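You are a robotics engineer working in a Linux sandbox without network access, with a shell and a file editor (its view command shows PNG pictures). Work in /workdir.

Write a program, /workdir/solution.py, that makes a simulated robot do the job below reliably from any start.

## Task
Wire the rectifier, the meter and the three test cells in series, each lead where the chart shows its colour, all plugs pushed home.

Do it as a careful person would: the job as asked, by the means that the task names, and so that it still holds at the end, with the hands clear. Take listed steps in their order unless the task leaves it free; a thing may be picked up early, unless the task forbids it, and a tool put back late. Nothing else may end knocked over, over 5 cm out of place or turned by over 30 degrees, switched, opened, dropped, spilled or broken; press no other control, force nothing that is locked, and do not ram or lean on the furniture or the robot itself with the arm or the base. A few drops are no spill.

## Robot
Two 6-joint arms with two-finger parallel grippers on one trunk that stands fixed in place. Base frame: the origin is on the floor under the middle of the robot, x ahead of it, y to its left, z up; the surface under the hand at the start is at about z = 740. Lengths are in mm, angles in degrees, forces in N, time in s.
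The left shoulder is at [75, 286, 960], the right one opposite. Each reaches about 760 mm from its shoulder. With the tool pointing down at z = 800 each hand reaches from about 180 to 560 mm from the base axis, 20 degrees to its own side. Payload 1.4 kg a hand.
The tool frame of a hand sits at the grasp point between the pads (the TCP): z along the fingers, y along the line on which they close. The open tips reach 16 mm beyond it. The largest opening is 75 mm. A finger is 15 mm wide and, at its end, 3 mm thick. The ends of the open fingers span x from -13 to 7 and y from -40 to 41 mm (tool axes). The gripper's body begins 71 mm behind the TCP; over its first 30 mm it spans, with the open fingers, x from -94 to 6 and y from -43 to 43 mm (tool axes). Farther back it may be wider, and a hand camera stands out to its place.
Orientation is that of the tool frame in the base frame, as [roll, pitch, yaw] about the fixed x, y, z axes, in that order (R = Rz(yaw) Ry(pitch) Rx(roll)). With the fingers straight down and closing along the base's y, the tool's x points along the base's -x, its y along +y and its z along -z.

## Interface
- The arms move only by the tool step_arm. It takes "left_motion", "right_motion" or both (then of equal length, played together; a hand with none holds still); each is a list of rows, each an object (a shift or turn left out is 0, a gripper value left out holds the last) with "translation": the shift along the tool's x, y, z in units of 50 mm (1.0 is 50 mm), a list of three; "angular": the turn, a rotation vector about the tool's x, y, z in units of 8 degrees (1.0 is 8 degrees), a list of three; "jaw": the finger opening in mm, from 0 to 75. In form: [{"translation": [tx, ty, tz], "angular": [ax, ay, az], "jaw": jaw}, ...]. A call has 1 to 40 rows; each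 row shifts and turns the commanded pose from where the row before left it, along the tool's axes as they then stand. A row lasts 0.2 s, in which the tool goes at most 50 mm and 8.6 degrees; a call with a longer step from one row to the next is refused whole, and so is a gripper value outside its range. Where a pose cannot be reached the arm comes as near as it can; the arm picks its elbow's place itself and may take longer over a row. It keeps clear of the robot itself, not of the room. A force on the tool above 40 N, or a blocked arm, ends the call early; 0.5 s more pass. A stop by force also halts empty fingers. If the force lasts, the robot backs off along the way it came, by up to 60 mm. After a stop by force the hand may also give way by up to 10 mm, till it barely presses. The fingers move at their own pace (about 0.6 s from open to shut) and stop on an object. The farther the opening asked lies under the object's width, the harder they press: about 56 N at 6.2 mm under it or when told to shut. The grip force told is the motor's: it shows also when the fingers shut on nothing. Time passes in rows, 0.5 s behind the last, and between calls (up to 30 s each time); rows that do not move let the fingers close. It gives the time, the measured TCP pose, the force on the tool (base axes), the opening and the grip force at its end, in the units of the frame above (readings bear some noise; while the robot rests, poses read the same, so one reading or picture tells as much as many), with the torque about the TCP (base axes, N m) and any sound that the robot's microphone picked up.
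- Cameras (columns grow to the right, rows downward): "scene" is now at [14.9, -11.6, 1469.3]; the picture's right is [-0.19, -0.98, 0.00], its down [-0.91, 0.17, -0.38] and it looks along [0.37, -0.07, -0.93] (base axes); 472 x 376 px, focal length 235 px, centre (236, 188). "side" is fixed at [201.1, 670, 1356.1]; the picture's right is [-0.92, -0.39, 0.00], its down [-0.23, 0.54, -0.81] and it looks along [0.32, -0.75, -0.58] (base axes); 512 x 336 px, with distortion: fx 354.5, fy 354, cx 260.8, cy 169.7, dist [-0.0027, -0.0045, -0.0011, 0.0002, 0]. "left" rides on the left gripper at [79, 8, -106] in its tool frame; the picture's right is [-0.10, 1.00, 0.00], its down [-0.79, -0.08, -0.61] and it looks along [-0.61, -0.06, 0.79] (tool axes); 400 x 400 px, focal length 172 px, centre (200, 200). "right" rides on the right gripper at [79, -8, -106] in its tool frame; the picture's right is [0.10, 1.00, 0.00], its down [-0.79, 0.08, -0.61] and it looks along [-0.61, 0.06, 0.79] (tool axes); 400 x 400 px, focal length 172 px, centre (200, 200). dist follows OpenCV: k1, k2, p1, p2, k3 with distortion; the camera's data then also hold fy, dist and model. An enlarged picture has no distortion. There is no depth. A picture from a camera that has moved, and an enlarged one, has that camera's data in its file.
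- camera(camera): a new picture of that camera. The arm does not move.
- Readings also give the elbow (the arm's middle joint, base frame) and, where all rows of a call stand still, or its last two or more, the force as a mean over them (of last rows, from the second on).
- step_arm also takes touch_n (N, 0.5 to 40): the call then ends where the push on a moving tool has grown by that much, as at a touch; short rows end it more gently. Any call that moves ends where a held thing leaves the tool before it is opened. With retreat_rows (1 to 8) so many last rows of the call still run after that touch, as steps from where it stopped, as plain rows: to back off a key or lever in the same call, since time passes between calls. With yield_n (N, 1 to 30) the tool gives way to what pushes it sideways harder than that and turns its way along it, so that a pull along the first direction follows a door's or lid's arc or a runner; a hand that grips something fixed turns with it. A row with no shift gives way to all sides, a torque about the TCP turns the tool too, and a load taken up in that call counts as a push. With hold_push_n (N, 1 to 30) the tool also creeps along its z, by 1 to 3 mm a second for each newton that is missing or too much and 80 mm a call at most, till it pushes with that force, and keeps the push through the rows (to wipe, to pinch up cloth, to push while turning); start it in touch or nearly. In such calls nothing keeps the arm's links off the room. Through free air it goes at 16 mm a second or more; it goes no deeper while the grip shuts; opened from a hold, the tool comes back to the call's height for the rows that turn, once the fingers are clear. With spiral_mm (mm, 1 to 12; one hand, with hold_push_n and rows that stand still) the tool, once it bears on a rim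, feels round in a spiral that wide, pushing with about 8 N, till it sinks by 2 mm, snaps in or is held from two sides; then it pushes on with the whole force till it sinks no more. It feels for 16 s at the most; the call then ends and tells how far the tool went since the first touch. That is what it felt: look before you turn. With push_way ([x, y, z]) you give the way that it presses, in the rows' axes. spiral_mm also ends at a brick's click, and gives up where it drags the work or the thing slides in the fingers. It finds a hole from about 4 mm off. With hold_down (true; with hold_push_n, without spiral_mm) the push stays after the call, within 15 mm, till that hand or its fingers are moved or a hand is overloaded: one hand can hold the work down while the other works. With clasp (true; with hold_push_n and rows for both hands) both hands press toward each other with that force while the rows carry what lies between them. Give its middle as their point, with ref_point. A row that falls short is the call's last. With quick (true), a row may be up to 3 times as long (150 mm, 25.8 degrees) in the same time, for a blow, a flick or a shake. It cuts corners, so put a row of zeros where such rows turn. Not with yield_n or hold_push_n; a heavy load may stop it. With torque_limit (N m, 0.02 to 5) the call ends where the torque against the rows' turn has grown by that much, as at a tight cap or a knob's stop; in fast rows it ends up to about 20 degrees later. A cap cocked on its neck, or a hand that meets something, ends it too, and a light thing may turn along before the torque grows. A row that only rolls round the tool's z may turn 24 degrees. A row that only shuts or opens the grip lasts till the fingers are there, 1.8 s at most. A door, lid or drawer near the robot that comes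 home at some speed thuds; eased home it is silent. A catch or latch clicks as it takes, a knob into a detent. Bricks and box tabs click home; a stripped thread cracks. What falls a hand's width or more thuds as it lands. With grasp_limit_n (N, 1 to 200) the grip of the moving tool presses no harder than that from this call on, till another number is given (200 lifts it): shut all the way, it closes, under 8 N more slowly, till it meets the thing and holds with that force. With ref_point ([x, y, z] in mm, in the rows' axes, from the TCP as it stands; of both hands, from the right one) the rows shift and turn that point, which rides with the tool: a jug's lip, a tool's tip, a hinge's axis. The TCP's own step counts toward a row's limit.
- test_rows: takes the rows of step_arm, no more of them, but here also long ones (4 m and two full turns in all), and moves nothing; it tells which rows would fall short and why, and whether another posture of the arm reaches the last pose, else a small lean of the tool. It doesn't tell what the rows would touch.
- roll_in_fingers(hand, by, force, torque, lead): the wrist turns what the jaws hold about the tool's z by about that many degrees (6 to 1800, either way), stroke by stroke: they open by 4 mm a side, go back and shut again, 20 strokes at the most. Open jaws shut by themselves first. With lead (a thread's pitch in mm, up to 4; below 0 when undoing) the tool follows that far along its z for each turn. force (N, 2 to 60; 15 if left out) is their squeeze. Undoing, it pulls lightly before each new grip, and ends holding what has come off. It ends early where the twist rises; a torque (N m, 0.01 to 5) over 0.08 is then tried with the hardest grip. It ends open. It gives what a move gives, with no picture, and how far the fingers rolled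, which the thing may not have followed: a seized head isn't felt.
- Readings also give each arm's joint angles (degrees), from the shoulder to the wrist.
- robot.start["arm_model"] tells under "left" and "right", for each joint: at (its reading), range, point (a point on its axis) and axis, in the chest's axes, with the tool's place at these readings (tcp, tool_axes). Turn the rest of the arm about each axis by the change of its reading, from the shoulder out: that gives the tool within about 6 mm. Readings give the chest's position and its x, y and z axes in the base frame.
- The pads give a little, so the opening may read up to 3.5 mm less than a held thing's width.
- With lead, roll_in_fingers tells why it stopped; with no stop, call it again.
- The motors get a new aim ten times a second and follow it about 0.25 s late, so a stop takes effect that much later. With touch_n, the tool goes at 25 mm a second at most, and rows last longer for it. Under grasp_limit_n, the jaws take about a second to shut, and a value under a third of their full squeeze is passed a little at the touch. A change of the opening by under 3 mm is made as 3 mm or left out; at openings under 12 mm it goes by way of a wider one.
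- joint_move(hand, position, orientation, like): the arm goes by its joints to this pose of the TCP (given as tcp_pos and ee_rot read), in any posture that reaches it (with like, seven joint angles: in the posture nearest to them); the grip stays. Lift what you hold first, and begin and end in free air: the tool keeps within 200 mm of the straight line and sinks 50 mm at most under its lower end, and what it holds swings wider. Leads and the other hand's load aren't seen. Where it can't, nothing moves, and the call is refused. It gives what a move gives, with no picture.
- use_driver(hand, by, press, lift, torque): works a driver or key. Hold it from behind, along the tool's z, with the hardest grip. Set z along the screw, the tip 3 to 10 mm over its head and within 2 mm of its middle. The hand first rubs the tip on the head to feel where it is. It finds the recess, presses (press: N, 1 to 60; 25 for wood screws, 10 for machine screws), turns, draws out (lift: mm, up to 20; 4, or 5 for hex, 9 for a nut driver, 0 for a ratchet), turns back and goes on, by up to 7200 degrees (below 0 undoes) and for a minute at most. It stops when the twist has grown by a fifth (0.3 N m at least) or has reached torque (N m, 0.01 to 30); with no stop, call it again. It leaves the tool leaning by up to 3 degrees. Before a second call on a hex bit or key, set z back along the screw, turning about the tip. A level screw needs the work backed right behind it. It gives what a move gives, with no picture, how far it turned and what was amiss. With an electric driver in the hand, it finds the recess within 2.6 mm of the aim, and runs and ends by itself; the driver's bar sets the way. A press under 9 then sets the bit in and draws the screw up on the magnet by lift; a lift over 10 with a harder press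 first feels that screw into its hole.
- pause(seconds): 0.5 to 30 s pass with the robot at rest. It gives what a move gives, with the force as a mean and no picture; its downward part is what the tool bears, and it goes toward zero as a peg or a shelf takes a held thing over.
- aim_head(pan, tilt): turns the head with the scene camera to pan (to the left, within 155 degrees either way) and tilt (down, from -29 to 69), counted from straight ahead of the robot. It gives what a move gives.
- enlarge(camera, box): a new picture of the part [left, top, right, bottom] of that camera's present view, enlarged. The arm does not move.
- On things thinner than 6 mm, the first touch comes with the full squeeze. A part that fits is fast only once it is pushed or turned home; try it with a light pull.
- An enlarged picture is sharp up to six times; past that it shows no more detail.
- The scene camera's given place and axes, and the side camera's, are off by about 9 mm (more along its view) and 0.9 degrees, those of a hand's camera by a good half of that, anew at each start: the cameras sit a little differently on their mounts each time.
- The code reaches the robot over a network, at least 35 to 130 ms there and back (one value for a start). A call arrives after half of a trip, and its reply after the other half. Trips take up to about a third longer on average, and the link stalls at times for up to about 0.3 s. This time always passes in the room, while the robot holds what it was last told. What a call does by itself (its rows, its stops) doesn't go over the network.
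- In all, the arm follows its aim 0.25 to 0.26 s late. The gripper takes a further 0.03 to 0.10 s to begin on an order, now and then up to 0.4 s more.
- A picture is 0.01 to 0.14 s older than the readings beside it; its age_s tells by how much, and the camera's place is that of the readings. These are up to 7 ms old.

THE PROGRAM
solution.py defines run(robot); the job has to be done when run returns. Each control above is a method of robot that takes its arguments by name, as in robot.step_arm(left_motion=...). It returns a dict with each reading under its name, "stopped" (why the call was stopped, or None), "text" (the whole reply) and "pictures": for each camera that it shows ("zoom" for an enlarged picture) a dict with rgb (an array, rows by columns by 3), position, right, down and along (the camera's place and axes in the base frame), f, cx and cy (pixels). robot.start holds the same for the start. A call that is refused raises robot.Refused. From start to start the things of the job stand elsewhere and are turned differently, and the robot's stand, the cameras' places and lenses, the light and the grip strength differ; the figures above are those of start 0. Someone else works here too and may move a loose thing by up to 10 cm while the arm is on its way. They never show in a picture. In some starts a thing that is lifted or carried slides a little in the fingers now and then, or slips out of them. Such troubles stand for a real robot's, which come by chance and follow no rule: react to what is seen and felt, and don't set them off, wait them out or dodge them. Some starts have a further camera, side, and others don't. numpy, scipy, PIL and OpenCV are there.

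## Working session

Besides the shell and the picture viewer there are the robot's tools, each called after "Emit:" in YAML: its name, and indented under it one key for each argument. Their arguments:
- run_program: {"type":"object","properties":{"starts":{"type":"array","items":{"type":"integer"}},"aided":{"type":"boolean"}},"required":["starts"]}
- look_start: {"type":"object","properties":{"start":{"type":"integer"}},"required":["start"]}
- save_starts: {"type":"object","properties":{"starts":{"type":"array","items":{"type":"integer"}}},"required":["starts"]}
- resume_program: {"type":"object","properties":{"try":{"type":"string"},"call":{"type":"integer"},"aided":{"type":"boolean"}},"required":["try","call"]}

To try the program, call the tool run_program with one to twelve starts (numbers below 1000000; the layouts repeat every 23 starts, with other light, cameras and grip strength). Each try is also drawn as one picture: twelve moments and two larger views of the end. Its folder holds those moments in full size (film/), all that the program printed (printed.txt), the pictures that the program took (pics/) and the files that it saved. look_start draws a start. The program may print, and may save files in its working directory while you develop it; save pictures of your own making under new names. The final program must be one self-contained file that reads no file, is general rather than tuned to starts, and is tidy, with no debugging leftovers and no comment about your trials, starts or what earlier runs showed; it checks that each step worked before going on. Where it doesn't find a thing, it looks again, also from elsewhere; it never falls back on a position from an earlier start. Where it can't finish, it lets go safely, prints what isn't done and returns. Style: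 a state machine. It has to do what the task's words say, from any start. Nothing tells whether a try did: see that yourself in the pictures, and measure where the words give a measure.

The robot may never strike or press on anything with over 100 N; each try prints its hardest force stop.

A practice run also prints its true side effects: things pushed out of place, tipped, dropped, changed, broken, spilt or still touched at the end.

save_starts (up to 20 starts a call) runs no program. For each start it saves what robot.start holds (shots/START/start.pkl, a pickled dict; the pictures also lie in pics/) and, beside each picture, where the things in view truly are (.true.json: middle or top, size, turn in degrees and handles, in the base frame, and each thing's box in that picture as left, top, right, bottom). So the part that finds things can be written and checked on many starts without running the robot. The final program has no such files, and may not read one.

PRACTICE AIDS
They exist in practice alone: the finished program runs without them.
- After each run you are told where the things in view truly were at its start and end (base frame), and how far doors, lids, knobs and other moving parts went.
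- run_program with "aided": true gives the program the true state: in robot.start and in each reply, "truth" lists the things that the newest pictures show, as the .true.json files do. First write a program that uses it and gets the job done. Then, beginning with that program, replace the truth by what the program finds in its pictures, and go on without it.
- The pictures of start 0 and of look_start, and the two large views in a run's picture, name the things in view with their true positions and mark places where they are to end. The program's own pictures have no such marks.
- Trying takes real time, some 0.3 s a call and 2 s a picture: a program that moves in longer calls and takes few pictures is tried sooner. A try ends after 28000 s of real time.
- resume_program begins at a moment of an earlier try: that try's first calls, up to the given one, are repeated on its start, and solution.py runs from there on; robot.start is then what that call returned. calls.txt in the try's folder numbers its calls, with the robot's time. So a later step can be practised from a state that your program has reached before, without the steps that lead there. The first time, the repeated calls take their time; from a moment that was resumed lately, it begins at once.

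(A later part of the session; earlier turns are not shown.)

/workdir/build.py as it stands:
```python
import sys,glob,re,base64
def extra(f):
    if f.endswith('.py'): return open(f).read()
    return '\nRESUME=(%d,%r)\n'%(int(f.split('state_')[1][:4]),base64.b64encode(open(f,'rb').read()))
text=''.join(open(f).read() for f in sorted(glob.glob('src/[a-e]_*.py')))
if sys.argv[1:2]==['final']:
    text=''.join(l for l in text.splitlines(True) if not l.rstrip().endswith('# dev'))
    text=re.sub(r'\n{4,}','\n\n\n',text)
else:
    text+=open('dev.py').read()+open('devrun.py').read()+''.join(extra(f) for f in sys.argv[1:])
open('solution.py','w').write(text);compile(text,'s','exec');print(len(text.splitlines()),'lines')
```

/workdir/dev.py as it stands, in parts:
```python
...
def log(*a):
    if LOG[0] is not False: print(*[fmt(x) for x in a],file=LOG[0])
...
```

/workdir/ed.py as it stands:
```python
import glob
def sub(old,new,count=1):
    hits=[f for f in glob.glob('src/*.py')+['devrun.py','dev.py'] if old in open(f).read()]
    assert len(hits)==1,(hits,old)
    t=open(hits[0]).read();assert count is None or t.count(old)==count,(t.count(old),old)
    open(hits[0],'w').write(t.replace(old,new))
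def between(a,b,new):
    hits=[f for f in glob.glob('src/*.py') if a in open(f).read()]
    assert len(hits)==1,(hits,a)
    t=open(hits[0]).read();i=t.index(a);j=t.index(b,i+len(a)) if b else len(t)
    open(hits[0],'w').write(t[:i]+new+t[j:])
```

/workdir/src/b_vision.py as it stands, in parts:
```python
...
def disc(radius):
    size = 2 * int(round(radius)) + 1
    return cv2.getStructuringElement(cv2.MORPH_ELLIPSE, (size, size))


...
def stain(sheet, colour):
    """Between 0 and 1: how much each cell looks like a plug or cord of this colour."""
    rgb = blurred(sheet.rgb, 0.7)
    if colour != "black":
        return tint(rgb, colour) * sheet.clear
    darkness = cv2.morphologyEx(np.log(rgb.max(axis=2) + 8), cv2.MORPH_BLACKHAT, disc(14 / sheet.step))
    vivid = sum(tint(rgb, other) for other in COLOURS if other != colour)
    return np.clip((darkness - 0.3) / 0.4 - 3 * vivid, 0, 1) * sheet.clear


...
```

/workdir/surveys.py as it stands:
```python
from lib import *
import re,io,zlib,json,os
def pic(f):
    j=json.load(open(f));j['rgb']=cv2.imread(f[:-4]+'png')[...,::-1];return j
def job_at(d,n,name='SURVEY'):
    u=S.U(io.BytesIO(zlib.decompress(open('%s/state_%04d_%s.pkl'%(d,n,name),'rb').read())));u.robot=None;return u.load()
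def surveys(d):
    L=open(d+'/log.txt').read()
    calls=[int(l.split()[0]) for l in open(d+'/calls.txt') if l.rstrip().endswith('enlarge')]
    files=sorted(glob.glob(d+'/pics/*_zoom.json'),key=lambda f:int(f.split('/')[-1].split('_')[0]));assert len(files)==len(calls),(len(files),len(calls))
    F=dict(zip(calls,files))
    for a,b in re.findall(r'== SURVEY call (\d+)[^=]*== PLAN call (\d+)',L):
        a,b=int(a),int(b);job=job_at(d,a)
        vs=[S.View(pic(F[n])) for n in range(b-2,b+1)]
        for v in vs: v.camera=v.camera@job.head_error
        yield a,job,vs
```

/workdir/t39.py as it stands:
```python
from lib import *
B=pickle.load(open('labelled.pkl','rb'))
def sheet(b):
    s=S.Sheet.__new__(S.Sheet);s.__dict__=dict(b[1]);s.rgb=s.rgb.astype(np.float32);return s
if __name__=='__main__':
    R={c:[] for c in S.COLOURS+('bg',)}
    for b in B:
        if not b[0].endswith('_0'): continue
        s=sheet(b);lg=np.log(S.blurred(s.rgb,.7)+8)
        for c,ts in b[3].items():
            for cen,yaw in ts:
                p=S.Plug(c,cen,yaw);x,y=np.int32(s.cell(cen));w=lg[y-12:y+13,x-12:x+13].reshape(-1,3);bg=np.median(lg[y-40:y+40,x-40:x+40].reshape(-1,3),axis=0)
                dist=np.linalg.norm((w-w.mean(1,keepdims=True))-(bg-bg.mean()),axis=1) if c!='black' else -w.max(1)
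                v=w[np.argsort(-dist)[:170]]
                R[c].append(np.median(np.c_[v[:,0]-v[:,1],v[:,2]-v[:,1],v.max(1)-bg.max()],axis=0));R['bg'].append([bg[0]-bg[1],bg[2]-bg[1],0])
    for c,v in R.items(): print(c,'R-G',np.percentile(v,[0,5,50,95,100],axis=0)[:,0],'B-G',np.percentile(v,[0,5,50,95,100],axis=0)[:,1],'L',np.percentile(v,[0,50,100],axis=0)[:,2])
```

```bash
cd /workdir && cat src/e_job.py
```

```text
# ---------------------------------------------------------------------------------- the job

HEAD_AIMS = ((-8, 56), (-8, 50), (0, 60), (-16, 56))
MOST_MOVES, MOST_SETBACKS = 50, 25
PARK_ALONG = 790.0
CARRY_Z = TABLE_Z + 95
TURNING_X = 350.0  # from here on a hand can turn without meeting the trunk
PROBE_FORCES, HOME_FORCES, PULL_FORCES = (3, 6, 10, 10, 10, 7, 4), (21.0, 23.0), (-5, -10, -15, -15, -15, -8)
FIRST_TOUCH = 2.5  # how deep the pin seems to be when it first bears on a socket
STUCK_DEPTH = 10.0  # how deep it is when it sticks
SEARCH = ((0, 0), (0, 0), (0, 1.8), (0, -1.8), (1.8, 0), (-1.8, 0), (0, 3.2), (0, -3.2))  # (right, up)


class State(Enum):
    PREPARE = auto()
    FIND_ROW = auto()
    CALIBRATE = auto()
    READ_CHART = auto()
    SURVEY = auto()
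    PLAN = auto()
    PICK = auto()
    CARRY = auto()
    LINE_UP = auto()
    FEEL_IN = auto()
    PUSH_HOME = auto()
    TAKE_UP = auto()
    REGRIP = auto()
    DRAW_OUT = auto()
    LET_GO = auto()
    LAY_DOWN = auto()
    RECOVER = auto()
    FINISH = auto()
    DONE = auto()


@dataclass
class Attempt:
    """A held plug on its way into a socket."""
    hand: Hand
    socket: int
    hole: np.ndarray
    tries: int = 0
    jams: int = 0
    aim: np.ndarray = None  # where the pin is pushed: the hole, or a little beside it
    touch: np.ndarray = None  # where its tip was when it first bore on the socket


class Job:
    """The state machine. Each state's method does one step, checks it and names the next state."""

    def __init__(self, robot):
        self.robot = robot
        self.state = State.PREPARE
        self.hands = [Hand(robot, name) for name in ("left", "right")]
        self.head_turns = 0
        self.head = self.head_row = None
        self.head_error = Pose(np.zeros(3), np.eye(3))
        self.row = self.wiring = self.planner = self.bench = None
        self.snapped, self.reseated = set(), set()
        self.stuck = False
        self.moves = []
        self.current = self.attempt = None
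        self.moves_made = self.setbacks = 0

    def run(self):
        while self.state is not State.DONE:
            dev_state(self)  # dev
            try:
                self.state = getattr(self, self.state.name.lower())()
            except (Trouble, self.robot.Refused) as trouble:
                log("TROUBLE", self.state.name, trouble)  # dev
                self.setbacks += 1
                self.state = State.FINISH if self.setbacks > MOST_SETBACKS else State.RECOVER

    # ------------------------------------------------------------------------------ states

    def prepare(self):
        """Parks the hands and finds where their cameras sit, by the look of the fingers."""
        for hand in self.hands:
            hand.travel(Pose(np.array([300.0, 300 * hand.side, TABLE_Z + 190]), tool_axes(0, 0)))
            shots = []
            for opening in (60, 20):
                hand.set_jaw(opening)
                shots.append((hand.look(box=[140, 130, 260, 250]), hand.opening))
            shift = find_camera_shift(shots)
            if shift is None:
                raise Trouble(f"the {hand.name} camera does not show its fingers")
            hand.camera_shift = hand.camera_shift + shift
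            self.park(hand)
        return State.FIND_ROW

    def find_row(self):
        """Finds the sockets with the head camera."""
        self.turn_head()
        guess = Row(np.array([520.0, 260.0, SOCKET_Z]), 0.0)
        self.head_row = find_row(self.bench_views(guess, 70), guess)
        if self.head_row is None:
            raise Trouble("the head camera does not show the sockets")
        self.row = Row(self.head_row.point(0, z=SOCKET_Z), self.head_row.yaw)
        return State.CALIBRATE

    def calibrate(self):
        """Looks at the sockets from many poses, which tells the arms' offsets and the row's true place."""
        seen_row, sightings = self.row, []
        middle = self.row.measure(np.zeros(3))[0]
        spans = ((20.0, min(middle + 20, 300.0)), (SOCKET_SPACING[-1] - 20, middle + 40))
        for hand, span in zip(self.hands, spans):
            for stations in (((-150, 830, 38, 0),), ((-115, 900, 20, 15), (-75, 797, 38, 0))):
                for along, (depth, z, tilt, yaw) in itertools.product(np.linspace(*span, 3), stations):
                    pose = Pose(self.row.point(along, depth, z), tool_axes(self.row.yaw - hand.side * yaw, tilt))
                    if hand.reaches(pose):
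                        hand.travel(pose, height=z + 30 if sightings and sightings[-1].hand is hand else TRAVEL_Z, jaw=75)
                        sightings += self.sight(hand, along)
                span = span[::-1]
                if sightings:
                    self.row, misses = calibrate(self.hands, sightings, seen_row)
            self.park(hand)
            if sum(seen.hand is hand and np.median(miss) < 3 for seen, miss in zip(sightings, misses)) < 5:
                raise Trouble(f"the {hand.name} camera did not find the sockets")
        self.align_head()
        return State.READ_CHART

    def read_chart(self):
        corners = [self.row.point(along, 190, TABLE_Z + rise) for along in (0, 2 * ROW_MIDDLE) for rise in (120, 420)]
        self.wiring = read_wiring(self.look_from_head(corners), self.row)
        if self.wiring is None:
            raise Trouble("the chart cannot be read")
        self.planner = Planner(self.hands, self.row, self.wiring)
        return State.SURVEY

    def survey(self):
        """Looks over the bench with the hands out of the way, and checks the seated plugs."""
        for hand in self.hands:
            self.park(hand)
        self.bench = Bench(self.bench_views(self.row), self.row, self.wiring, self.snapped, self.reseated,
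                           [move.plug for move in self.planner.failures])
        self.reseated |= self.snapped & set(self.bench.standing)
        self.snapped -= set(self.bench.standing)
        return State.PLAN

    def plan(self):
        if len(self.bench.filled) == len(SOCKET_NAMES) or self.moves_made >= MOST_MOVES:
            return State.FINISH
        self.moves = self.planner.choose(self.bench, self.stuck)
        self.stuck = not self.moves
        if self.stuck:
            self.turn_head()
            raise Trouble("no loose plug is both in sight and in reach")
        self.moves_made += 1
        return State.PICK if self.moves[0].source is None else State.TAKE_UP

    def pick(self):
        """Grips the plug of each move. None is lifted till all are held."""
        for move in self.moves:
            self.current = move
            self.grasp(move)
        return State.CARRY

    def carry(self):
        move = self.current = self.moves[0]
        hand = move.hand
        axes = tool_axes(self.row.yaw, hand.grip.tilt)
        lifted = hand.pose.raised_to(CARRY_Z)
        clear = lifted.shifted(max(0.0, TURNING_X - lifted.place[0]) * bearing(0))
        if move.rest_to:
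            hanging, *lowering = laying_out(self.row, move, axes)
            hand.move(lifted, clear, lifting(self.row, lifted, axes), hanging)
            self.robot.pause(seconds=2)
            self.check_hold(hand)
            hand.move(*lowering, pace=15.0)
        else:
            depth = LAY_DEPTH if move.socket is None else -30
            ahead = self.tip_at(hand, self.row.point(move.along, depth))
            hand.move(lifted, clear, ahead.raised_to(CARRY_Z), ahead, pace=25.0)
        self.check_hold(hand)
        if move.socket is None:
            return State.LAY_DOWN
        self.attempt = Attempt(hand, move.socket, self.row.holes()[move.socket])
        return State.LINE_UP

    def line_up(self):
        """Measures how the plug sits in the fingers, and brings its pin just before the hole."""
        attempt, hand, inward = self.attempt, self.attempt.hand, self.row.inward
        if attempt.tries == len(SEARCH):
            raise Trouble(f"the {hand.grip.colour} plug does not go into {SOCKET_NAMES[attempt.socket]}")
        bias = np.array(SEARCH[attempt.tries]) @ [self.row.rightward, UP]
        attempt.tries += 1
        hand.settle(self.tip_at(hand, attempt.hole - 20 * inward - 12 * UP), 2.0, hand.grip.tip)
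        self.check_hold(hand)
        view = self.look_at_tip(hand, 34)
        dev_view("grip", view, hand)  # dev
        grip, score = fit_grip(view, hand.grip)
        log(" fit_grip", hand.grip.frame.local(grip.tip), "tilt", hand.grip.tilt, grip.tilt, "score", score, dev_truth(grip.colour, view.tool @ grip.frame))  # dev
        if score < 0.4 or not 30 < grip.tilt < 48:
            raise Trouble(f"the {grip.colour} plug sits badly in the fingers")
        hand.grip = grip
        for reach in (8, 3, 2, 2):
            seen = find_hole(view, grip, attempt.hole, self.row.yaw, SOCKET_DISCS[attempt.socket], reach)
            log(" hole", None if seen is None else seen - attempt.hole, "tip", hand.tip - attempt.hole, dev_truth(grip.colour, view.tool @ grip.frame))  # dev
            attempt.hole = attempt.hole if seen is None else seen
            attempt.aim = attempt.hole + bias
            if np.linalg.norm(np.cross(attempt.aim - hand.tip, inward)) < 1.0:
                break
            hand.settle(self.tip_at(hand, attempt.aim - 10 * inward), 0.9, grip.tip)
            view = self.look_at_tip(hand, 20)
            dev_view("near", view, hand)  # dev
        return State.FEEL_IN

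    def feel_in(self):
        """Touches the socket and pushes lightly: a pin that has found the hole sinks in."""
        attempt, hand, inward = self.attempt, self.attempt.hand, self.row.inward
        hand.heard_snap = False
        attempt.touch = attempt.aim
        hand.move(self.tip_at(hand, attempt.aim + 6 * inward), pace=2.5, touching=True)
        log(" approach", hand.tip - attempt.aim)  # dev
        attempt.touch = attempt.aim + self.sunk() * inward
        hand.press(self.tip_at(hand, attempt.touch + 5 * inward), inward, PROBE_FORCES)
        log(" probe", hand.tip - attempt.touch, hand.opening)  # dev
        return State.PUSH_HOME if self.sunk() > 4.2 or hand.heard_snap else State.DRAW_OUT

    def push_home(self):
        """Pushes firmly. A plug that goes in askew sticks short of home, so the last push follows a new grip."""
        attempt, hand, inward = self.attempt, self.attempt.hand, self.row.inward
        seat = hand.pose.shifted(4 * inward)
        for force in HOME_FORCES:
            hand.press(seat, inward, np.r_[np.linspace(8, force, 4), force, force, np.linspace(force, 0, 6)])
            log(" push", force, hand.tip - attempt.touch, hand.opening, hand.heard_snap)  # dev
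            if attempt.socket in self.snapped:
                return State.LET_GO
            if hand.heard_snap:
                self.snapped.add(attempt.socket)
                return State.REGRIP
            if self.sunk() < 6:
                return State.DRAW_OUT
        attempt.jams += 1
        return State.REGRIP if attempt.jams % 4 else State.DRAW_OUT

    def take_up(self):
        """Brings the open hand over a plug that stands in a socket."""
        move = self.current = self.moves[0]
        hand, hole = move.hand, self.row.holes()[move.source]
        hand.travel(holding(move.plug, move.tilt).shifted(25 * UP), jaw=move.opening)
        hand.heard_snap = False
        self.attempt = Attempt(hand, move.source, hole, aim=hole)
        return State.REGRIP

    def regrip(self):
        """Lets a plug that stands in its socket come straight, and grips it squarely."""
        attempt, hand, inward = self.attempt, self.attempt.hand, self.row.inward
        tip = attempt.aim + (HOME_DEPTH if attempt.socket in self.snapped else STUCK_DEPTH) * inward
        plug = Plug(self.current.plug.colour, tip - BODY_MIDDLE * inward, self.row.yaw)
        hand.grip = attempt.touch = None
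        hand.set_jaw(20)
        if hand.settle(holding(plug, self.current.tilt), 1.2) > 4:
            raise Trouble(f"the {hand.name} hand does not get round the {plug.colour} plug")
        self.close_on(hand, plug.colour, tip)
        attempt.touch = attempt.aim + FIRST_TOUCH * inward
        return State.DRAW_OUT if self.current.socket is None else State.PUSH_HOME

    def draw_out(self):
        """Draws the pin out of its socket, for a new try or to lay the lead out afresh."""
        attempt, hand, inward = self.attempt, self.attempt.hand, self.row.inward
        if not self.comes_out():
            raise Trouble(f"the {hand.grip.colour} plug does not come out of {SOCKET_NAMES[attempt.socket]}")
        if self.current.socket is None:
            self.attempt = None
            hand.move(self.tip_at(hand, attempt.hole - 30 * inward), pace=15.0)
            return State.CARRY
        attempt.hole = attempt.hole + np.clip((attempt.touch - attempt.aim) @ inward - FIRST_TOUCH, -6, 3) * inward
        attempt.touch = None
        return State.LINE_UP

    def let_go(self):
        self.leave_in_socket()
        return self.next_move()

    def lay_down(self):
        self.put_down(self.current.hand, self.current.along)
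        return self.next_move()

    def recover(self):
        """Puts down what is held, and starts again from the last thing known for sure."""
        if self.current:
            self.planner.failures.append(self.current)
        self.moves, self.current = [], None
        self.free_hands()
        return State.PREPARE if self.planner is None else State.SURVEY

    def finish(self):
        with suppress(Trouble, self.robot.Refused):
            self.free_hands()
        home = self.bench.filled if self.bench else {}
        missing = [name for socket, name in enumerate(SOCKET_NAMES) if socket not in home]
        print("No plug is home in: " + ", ".join(missing) if missing else "All plugs are home, as the chart shows them.")
        return State.DONE

    def next_move(self):
        self.moves, self.current = self.moves[1:], None
        return State.CARRY if self.moves else State.SURVEY

    # ------------------------------------------------------------------------------ looking

    def turn_head(self):
        pan, tilt = HEAD_AIMS[self.head_turns % len(HEAD_AIMS)]
        self.head_turns += 1
        self.robot.aim_head(pan=pan, tilt=tilt)
        self.head = View(self.robot.camera(camera="scene")["pictures"]["scene"])

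    def look_from_head(self, points):
        reply = self.robot.enlarge(camera="scene", box=zoom_box(self.head.camera @ self.head_error, self.head.lens, points))
        view = View(reply["pictures"]["zoom"])
        view.camera = view.camera @ self.head_error
        dev_look(None, reply, view)  # dev
        return view

    def bench_views(self, row, margin=25):
        borders = np.linspace(*BENCH_ALONG, 4)
        return [self.look_from_head([row.point(along, depth, z) for along in (left - margin, right + margin)
                                     for depth, z in ((BENCH_DEPTH[0] - margin, TABLE_Z), (margin, SOCKET_Z))])
                for left, right in zip(borders, borders[1:])]

    def align_head(self):
        """Corrects the head camera's place so that it sees the row where the hands found it."""
        seen_from = self.head_row.frame().inverse() @ self.head.camera @ self.head_error
        self.head_error = self.head.camera.inverse() @ self.row.frame() @ seen_from

    def sight(self, hand, along):
        near = np.flatnonzero(np.abs(SOCKET_SPACING - along) < 215)
        view = hand.look([self.row.point(SOCKET_SPACING[k] + side, 0, SOCKET_Z + side) for k in near for side in (-45, 45)])
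        found, rays = sight_sockets([view], self.row, near, (-15, 15), np.arange(-5e-4, 5.5e-4, 1e-4), (45, 45))
        DUMP.append(("sight", hand.name, hand.readings, hand.mount.place + hand.camera_shift, found, rays @ view.tool.axes))  # dev
        return [Sighting(hand, hand.readings, found, rays @ view.tool.axes)] if len(found) >= 3 else []

    def refind(self, hand, plug, reach, turn):
        """Finds a plug again with the hand camera."""
        plug = replace(plug, middle=np.r_[plug.middle[:2], hand.floor + LYING_HEIGHT])
        half = np.array([22 + reach, 42 + reach])
        view = hand.look(plug.middle + (half * [[1, 1], [1, -1], [-1, 1], [-1, -1]]) @ plug.frame.axes.T[[1, 0]])
        dev_view("refind", view, hand, plug)  # dev
        sheet = Sheet([view], plug.middle, bearing(plug.yaw - 90), -bearing(plug.yaw), 2 * half, 0.5)
        found = PlugFinder(sheet, plug.colour, 0.7).fit(plug, reach, turn, pull=0.001)
        snap("plug", sheet, text="%.2f" % found.score, polys=plug_polys(sheet, found))  # dev
        log(" refind", "shift", (found.middle - plug.middle) @ plug.frame.axes, "yaw", wrapped(found.yaw - plug.yaw), "score", found.score, dev_truth(found.colour, found.frame))  # dev
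        if found.score < 0.6 * LEAST_SCORE:
            raise Trouble(f"the {plug.colour} plug is not where it was")
        return found

    def look_at_tip(self, hand, around):
        offsets = np.array([[-around, -around], [around, around], [-around, around], [around, -around]])
        return hand.look(hand.tip + offsets @ [self.row.rightward, UP])

    def check_hold(self, hand):
        if not 8.0 < hand.opening < 12.8:
            raise Trouble(f"the {hand.name} hand does not hold a plug by its body ({hand.opening} mm)")

    # ------------------------------------------------------------------------------ handling

    def park(self, hand):
        """Takes a hand out of the head camera's way; the right one keeps off the wall by the bench."""
        y = 460.0 * hand.side if hand.side > 0 or self.row is None else self.row.point(PARK_ALONG)[1]
        pose = Pose(np.array([260.0, y, TABLE_Z + 260]), tool_axes(0, 0))
        if np.linalg.norm(hand.pose.place - pose.place) > 30:
            hand.travel(pose)

    def tip_at(self, hand, point):
        """The tool's pose that has the held plug level, square to the panels, with its tip here."""
        axes = tool_axes(self.row.yaw, hand.grip.tilt)
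        return Pose(point - axes @ hand.grip.tip, axes)

    def touch_down(self, hand, pose):
        """Lowers the hand onto the table at this pose, step by step. Gives the table's height as felt.

        Where the arm is stiff, the force tells of the touch early; elsewhere the hand only stays behind.
        """
        hand.settle(pose.shifted(14 * UP), 1.5)
        for below in (-1, 2, 5, 9, 13):
            target = pose.shifted(-below * UP)
            hand.move(target, pace=2.5, touching=True)
            felt = hand.pose.place[2] - FINGER_DROP
            log(" touch", below, "above target", hand.pose.place - target.place, "floor", felt, "force", hand.support)  # dev
            if felt > TABLE_Z + 2.5 * LYING_HEIGHT:
                raise Trouble(f"the {hand.name} hand came down on something")
            if hand.pose.place[2] > target.place[2] + 2.2 and (below >= 5 or hand.support > 6):
                return felt
        raise Trouble(f"the {hand.name} hand does not feel the table")

    def grasp(self, move):
        """Closes in on a plug under the hand camera's guidance, and grips it with the fingers on the table.

        The camera tells the plug's place only with the table's height, so it looks again if that was wrong.
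        """
        hand = move.hand
        hand.travel(holding(move.plug, move.tilt, move.skew).shifted(HOVER * UP), jaw=50)
        plug = self.refind(hand, move.plug, 24, 18)
        for reach in (6, 14):
            above = holding(plug, move.tilt, move.skew).shifted(36 * UP)
            hand.move(above, jaw=move.opening, pace=20.0)
            hand.settle(above, 2.0)
            plug = self.refind(hand, plug, reach, 6)
            expected, hand.floor = hand.floor, self.touch_down(hand, holding(plug, move.tilt, move.skew))
            if abs(hand.floor - expected) < 3:
                break
        hand.move(hand.pose.shifted(0.3 * UP), pace=10.0, touching=True)
        log(" rest", hand.pose.place[2] - FINGER_DROP - hand.floor, "force", hand.support)  # dev
        pinch = np.r_[plug.point(PINCH)[:2], hand.floor + LYING_HEIGHT]
        self.close_on(hand, plug.colour, pinch + PINCH * bearing(plug.yaw + move.skew))

    def close_on(self, hand, colour, tip):
        """Shuts the fingers on a level plug that has its tip here."""
        hand.set_jaw(0)
        self.check_hold(hand)
        hand.grip = Grip(colour, hand.pose.local(tip) * [1, 0, 1], hand.pose.tilt)
        log(" grip", hand.grip, hand.opening)  # dev

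    def sunk(self):
        """How far the held plug has gone in since it touched the socket."""
        return (self.attempt.hand.tip - self.attempt.touch) @ self.row.inward

    def comes_out(self):
        """Pulls the held plug straight back, lightly at first. False if it holds fast."""
        hand, inward, touch = self.attempt.hand, self.row.inward, self.attempt.touch
        self.snapped.discard(self.attempt.socket)
        standing = self.tip_at(hand, touch + self.sunk() * inward)
        hand.move(standing, pace=8.0, touching=True)
        for back, forces in ((11, ()), (20, ()), (15, PULL_FORCES)):
            if forces:
                hand.press(standing, inward, forces)
            hand.move(self.tip_at(hand, touch - back * inward), pace=5.0, touching=True)
            log(" back", hand.tip - touch)  # dev
            if self.sunk() < -4:
                return True
        return False

    def leave_in_socket(self):
        """Takes the load off a plug that stands in its socket, opens the fingers and draws them out backward."""
        hand = self.attempt.hand
        self.attempt = hand.grip = None
        hand.move(hand.pose.shifted(-1 * self.row.inward), pace=8.0, touching=True)
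        hand.set_jaw(26)
        here = hand.pose
        hand.move(here.shifted(-45 * here.axes[:, 2]), pace=15.0)

    def put_down(self, hand, along):
        pose = self.tip_at(hand, self.row.point(along, LAY_DEPTH, hand.floor + LYING_HEIGHT))
        hand.settle(pose.shifted(15 * UP), 3.0)
        hand.move(pose, pace=2.5, touching=True)
        log(" put", hand.pose.place[2] - pose.place[2], "force", hand.support)  # dev
        hand.set_jaw(26)
        hand.grip = None
        hand.move(hand.pose.shifted(50 * UP), pace=15.0)

    def free_hands(self):
        """Lays down the plugs that are still held, lifts the hands off and parks them."""
        attempt = self.attempt
        if attempt and attempt.touch is not None and attempt.hand.opening > 2:
            with suppress(Trouble):
                if attempt.hand.heard_snap or not self.comes_out():
                    self.leave_in_socket()
                attempt.touch = None
            if attempt.touch is not None:
                attempt.hand.grip = None
        self.attempt = None
        for hand in self.hands:
            if hand.grip and hand.opening > 2 and hand.pose.place[2] > hand.floor + FINGER_DROP + 10:
                with suppress(Trouble):
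                    along = self.row.measure(hand.tip)[0]
                    hand.move(self.tip_at(hand, self.row.point(along, LAY_DEPTH, hand.tip[2])), pace=15.0)
                    self.put_down(hand, along)
            hand.grip = None
            hand.set_jaw(30)
        for hand in self.hands:
            with suppress(Trouble):
                self.park(hand)


def run(robot):
    Job(robot).run()
```

```bash
cd /workdir && cat t40.py t36.py dev.py devrun.py lg.sh
```

```text
from t39 import *
import multiprocessing as mp
cols=sys.argv[1].split(',');variant=sys.argv[2] if len(sys.argv)>2 else ''
if variant:
    th,k=map(float,variant.split(','))
    s0=S.stain
    def stain(sheet,colour):
        if colour!='black': return s0(sheet,colour)
        rgb=S.blurred(sheet.rgb,.7)
        lg=np.log(rgb+8);cool=lg[...,2]-lg[...,0];cool=np.clip(cool-np.median(cool),0,th)
        darkness=cv2.morphologyEx(lg.max(axis=2)-k*cool,cv2.MORPH_BLACKHAT,S.disc(14/sheet.step))
        vivid=sum(S.tint(rgb,o) for o in S.COLOURS[:4])
        return np.clip((darkness-.3)/.4-3*vivid,0,1)*sheet.clear
    S.stain=stain
def one(b):
    s=sheet(b);o=[]
    if b[0][4:] in ('start40_3','start40_6'): return o
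    for c in cols:
        if c not in b[3]: continue
        ps=S.PlugFinder(s,c,1.0).search(b[2]);tr=[];fa=[0]
        for cen,yaw in b[3][c]:
            m=[p for p in ps if np.linalg.norm((p.middle-cen)[:2])<14 and abs(S.wrapped(p.yaw-yaw))<15];tr.append(m[0].score if m else 0)
            ps=[p for p in ps if not m or p is not m[0]]
        o.append((b[0],c,min(tr),max([0]+[p.score for p in ps])))
    return o
R=sum(mp.Pool(2).map(one,B),[])
for c in cols:
    r=[x for x in R if x[1]==c]
    print(variant,c,len(r),'worst margins',*['%s %.2f/%.2f'%(x[0][4:],x[2],x[3]) for x in sorted(r,key=lambda x:x[2]-max(x[3],.33))[:9]],sep=' | ')
from surveys import *
import multiprocessing as mp
def one(d):
    o=[];weak=1;strong=0;mb=99
    try:
      for n,(a,job,vs) in enumerate(surveys(d)):
        if '029' not in d and n not in (0,3,6): continue
        found={}
        s0=S.PlugFinder.search
        def search(self,allowed):
            r=s0(self,allowed);found[self.colour]=[p.score for p in r];return r
        S.PlugFinder.search=search
        b=S.Bench(vs,job.row,job.wiring,job.snapped,set(),[])
        S.PlugFinder.search=s0
        if b.standing or job.snapped-set(b.filled): o.append('%d:standing%s unseen%s'%(a,list(b.standing),job.snapped-set(b.filled)))
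        for c,ss in found.items():
            k=len(set(job.wiring[c])-set(b.filled))
            if len(ss)<k or (ss[k-1]<.6) or (len(ss)>k and ss[k]>.45): o.append('%d:%s%d%s'%(a,c[:3],k,np.round(ss,2).tolist()))
        for c in S.COLOURS[:4]:
            ps=b.loose[c]
            if len(ps)==2:
                lw=np.cross(S.UP,S.bearing(ps[0].yaw)+S.bearing(ps[1].yaw))
                ps=sorted(ps,key=lambda p:-p.point(56)@lw);bs=[b.bend(p) for p in ps]
                if bs[0]<15 or bs[1]>-15: o.append('%d:bend %s %s'%(a,c,np.round(bs).tolist()))
    except Exception as e: o.append(repr(e))
    return d[5:]+' '+' '.join(o[:14])
if __name__=='__main__':
    for l in mp.Pool(2).imap(one,sorted(glob.glob('runs/028_*'))+['runs/029_start80','runs/029_start81','runs/029_start83','runs/029_start79']): print(l,flush=True)
# ---- dev helpers
import pickle, time, os
np.set_printoptions(precision=2, suppress=True, linewidth=220)
FIT=[];VERBOSE=False; LOG=[None]; SNAPS=[]
def fmt(a):
    if isinstance(a,(float,np.floating)): return '%.2f'%a
    return str(a)
def log(*a):
    if LOG[0] is not False: print(*[fmt(x) for x in a],file=LOG[0])
def snap(tag,sheet,circles=(),text='',polys=()):
    im=np.clip(sheet.rgb,0,255);im=(255*(im/max(60,np.percentile(im,99.5))).clip(0,1)**.8).astype(np.uint8).copy()
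    im[sheet.clear==0]=im[sheet.clear==0]*0.6+np.array([40,0,40])
    k=240/max(im.shape[:2]) if max(im.shape[:2])<500 else 1
    im=cv2.resize(im,None,fx=k,fy=k)
    for c,r in circles: cv2.circle(im,tuple(np.int32(((np.asarray(c)+.5)*k-.5)*16)),int(r*k*16),(0,255,255),1,cv2.LINE_AA,4)
    for p in polys: cv2.polylines(im,[cv2.convexHull(np.int32(((p+.5)*k-.5)*16))],True,(0,255,255),1,cv2.LINE_AA,4)
    cv2.putText(im,'%d %s %s'%(len(SNAPS),tag,text),(2,12),0,.4,(255,255,0),1)
    SNAPS.append((tag,im))
def plug_polys(sheet,plug):
    f=Pose(plug.point(0),np.c_[bearing(plug.yaw),bearing(plug.yaw+90),UP])
    return [sheet.cell(f.world(p)) for p in plug_rings()[:2]]

# ---- dev run hooks
MOVES=True; SEATS=True; TRUTH=[[]]; T0=[time.time(),0.0]; LOOKS=[]; DUMP=[]
def dev_time(): return 'real %.0f sim %.0f snap %d'%(time.time()-T0[0],T0[1],len(SNAPS))
def dev_reply(hand,reply):
    T0[1]=reply['time']
    heard=[l for l in reply['text'].split('\n') if 'heard' in l]
    if heard or reply['stopped']: log('  !!',hand.name,heard,reply['stopped'])
    if 'short' in reply['text']: log('TEXT',reply['text'][reply['text'].find('right_elbow'):].replace('\n',' / '))
def dev_look(hand,reply,view):
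    if reply.get('truth'): TRUTH[0]=reply['truth']
def dev_view(tag,view,hand,plug=None):
    g=hand.grip or Grip(plug.colour,plug.middle,plug.yaw)
    DUMP.append(("view",tag,hand.name,dict(rgb=view.rgb.astype(np.uint8),clear=view.clear>0,camera=(view.camera.place,view.camera.axes),tool=(view.tool.place,view.tool.axes),focal=view.focal,centre=view.centre),(g.colour,g.tip,g.tilt),TRUTH[0]))
def dev_truth(colour,frame):
    ps=[t for t in TRUTH[0] if t['name']==colour+' plug']
    if not ps: return ''
    c=frame.world([-28,0,0]);t=min(ps,key=lambda t:np.linalg.norm(np.array(t['centre'])-c))
    yaw=np.degrees(np.arctan2(frame.axes[1,0],frame.axes[0,0]))
    return '| true-est %s dyaw %.0f tilt %s estpitch %.0f'%(np.round(np.array(t['centre'])-c,1),wrapped(t['yaw']+90-yaw),t['tilt'],np.degrees(np.arcsin(frame.axes[2,0])))
_snap=snap
def snap(*a,**k):
    _snap(*a,**k);tag,im=SNAPS[-1]
    cv2.imwrite('s%03d_%s.jpg'%(len(SNAPS)-1,tag),im[...,::-1],[cv2.IMWRITE_JPEG_QUALITY,88]);SNAPS[-1]=(tag,None)
import io,base64,zlib,copy
RESUME=None; HOOK=None
class Counting:
    def __init__(s,robot,n=0): s._r=robot;s.n=n;s.start=robot.start;s.Refused=robot.Refused
    def __getattr__(s,name):
        f=getattr(s._r,name)
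        def call(**k):
            s.n+=1;s.last=f(**k);return s.last
        return call
class P(pickle.Pickler):
    def persistent_id(s,o):
        if isinstance(o,Counting): return ('robot',)
        if isinstance(o,State): return ('state',o.name)
        if isinstance(o,type) and globals().get(o.__name__) is o and o.__module__==Job.__module__: return ('class',o.__name__)
        if isinstance(o,np.ndarray) and o.size>20000: return ('big',o.shape)
class U(pickle.Unpickler):
    def persistent_load(s,p):
        return s.robot if p[0]=='robot' else State[p[1]] if p[0]=='state' else globals()[p[1]] if p[0]=='class' else np.zeros(p[1],np.float32)
def dev_state(job):
    log('==',job.state.name,'call',job.robot.n,dev_time())
    if job.state.name in('SURVEY','PICK','LINE_UP','CARRY','RECOVER'):
        b=io.BytesIO();P(b).dump(job);open('state_%04d_%s.pkl'%(job.robot.n,job.state.name),'wb').write(zlib.compress(b.getvalue()))
    if HOOK: HOOK(job)
def run(robot):
    LOG[0]=open('log.txt','w',buffering=1);T0[0]=time.time()
    try:
        if RESUME:
            u=U(io.BytesIO(zlib.decompress(base64.b64decode(RESUME[1]))));u.robot=Counting(robot,RESUME[0]);job=u.load();job.setbacks=0;job.__dict__={'stuck':False,'reseated':set(),'snapped':job.__dict__.get('home'),**job.__dict__}
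            for h in job.hands: h.__dict__={**HAND_DEFAULTS,**h.__dict__}
        else: job=Job(Counting(robot))
        job.run()
    except Exception:
        import traceback;log(traceback.format_exc());raise
    finally: pickle.dump((DUMP,robot.start.get('arm_model'),robot.start.get('truth')),open('dump.pkl','wb'))
    log('END',dev_time())
HAND_DEFAULTS={'support':0.,'heard_snap':False,'base_shift':np.zeros(3)}
#!/bin/bash
# brief log
grep -E "^(plan|TROUBLE|END|Trace|bench|  !!|  rebase|TEXT)|Error" $1/log.txt | cut -c1-${2:-200}
```

```bash
cd /workdir && cat > p17.py <<'EOF'
from ed import *
sub('''    darkness = cv2.morphologyEx(np.log(rgb.max(axis=2) + 8), cv2.MORPH_BLACKHAT, disc(14 / sheet.step))
''','''    light = np.log(rgb + 8)
    coolness = light[..., 2] - light[..., 0]  # a sheen makes black as light as the table, but not as warm
    light = light.max(axis=2) - 1.2 * np.clip(coolness - np.median(coolness), 0, 0.3)
    darkness = cv2.morphologyEx(light, cv2.MORPH_BLACKHAT, disc(14 / sheet.step))
''')
EOF
python3 p17.py && python3 build.py && time python3 t40.py black && time timeout 500 python3 t36.py
```

```text
1687 lines
 | black | 56 | worst margins | start42_0 0.87/0.64 | start65_0 0.84/0.60 | start42_6 0.86/0.62 | start42_3 0.87/0.58 | start83_0 0.88/0.56 | start47_0 0.85/0.51 | start74_3 0.83/0.46 | start74_0 0.85/0.45 | start82_0 0.84/0.44
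028_start63 
028_start65 74:bla2[0.86, 0.84, 0.6] 74:bend yellow [8.0, -72.0] 177:bend yellow [10.0, -72.0] 276:bend yellow [10.0, -70.0]
028_start67 207:yel2[0.6100000143051147, 0.49000000953674316] 390:yel2[0.77, 0.58]
028_start69 
028_start70 
028_start71 
028_start72 
028_start73 
028_start74 74:bla2[0.87, 0.85, 0.45] 174:bla2[0.87, 0.83, 0.46]
028_start75 
028_start76 
028_start77 
029_start80 232:bend blue [-38.0, 38.0] 252:bend blue [-29.0, 24.0] 286:bend blue [-29.0, 24.0] 308:bend blue [-29.0, 24.0] 353:bend blue [-29.0, 24.0] 439:bend blue [-29.0, 24.0]
029_start81 
029_start83 75:bla2[0.88, 0.88, 0.56]
029_start79 
real	0m35.396s
user	1m3.457s
sys	0m1.325s

real	2m29.532s
user	4m36.214s
sys	0m1.585s
```

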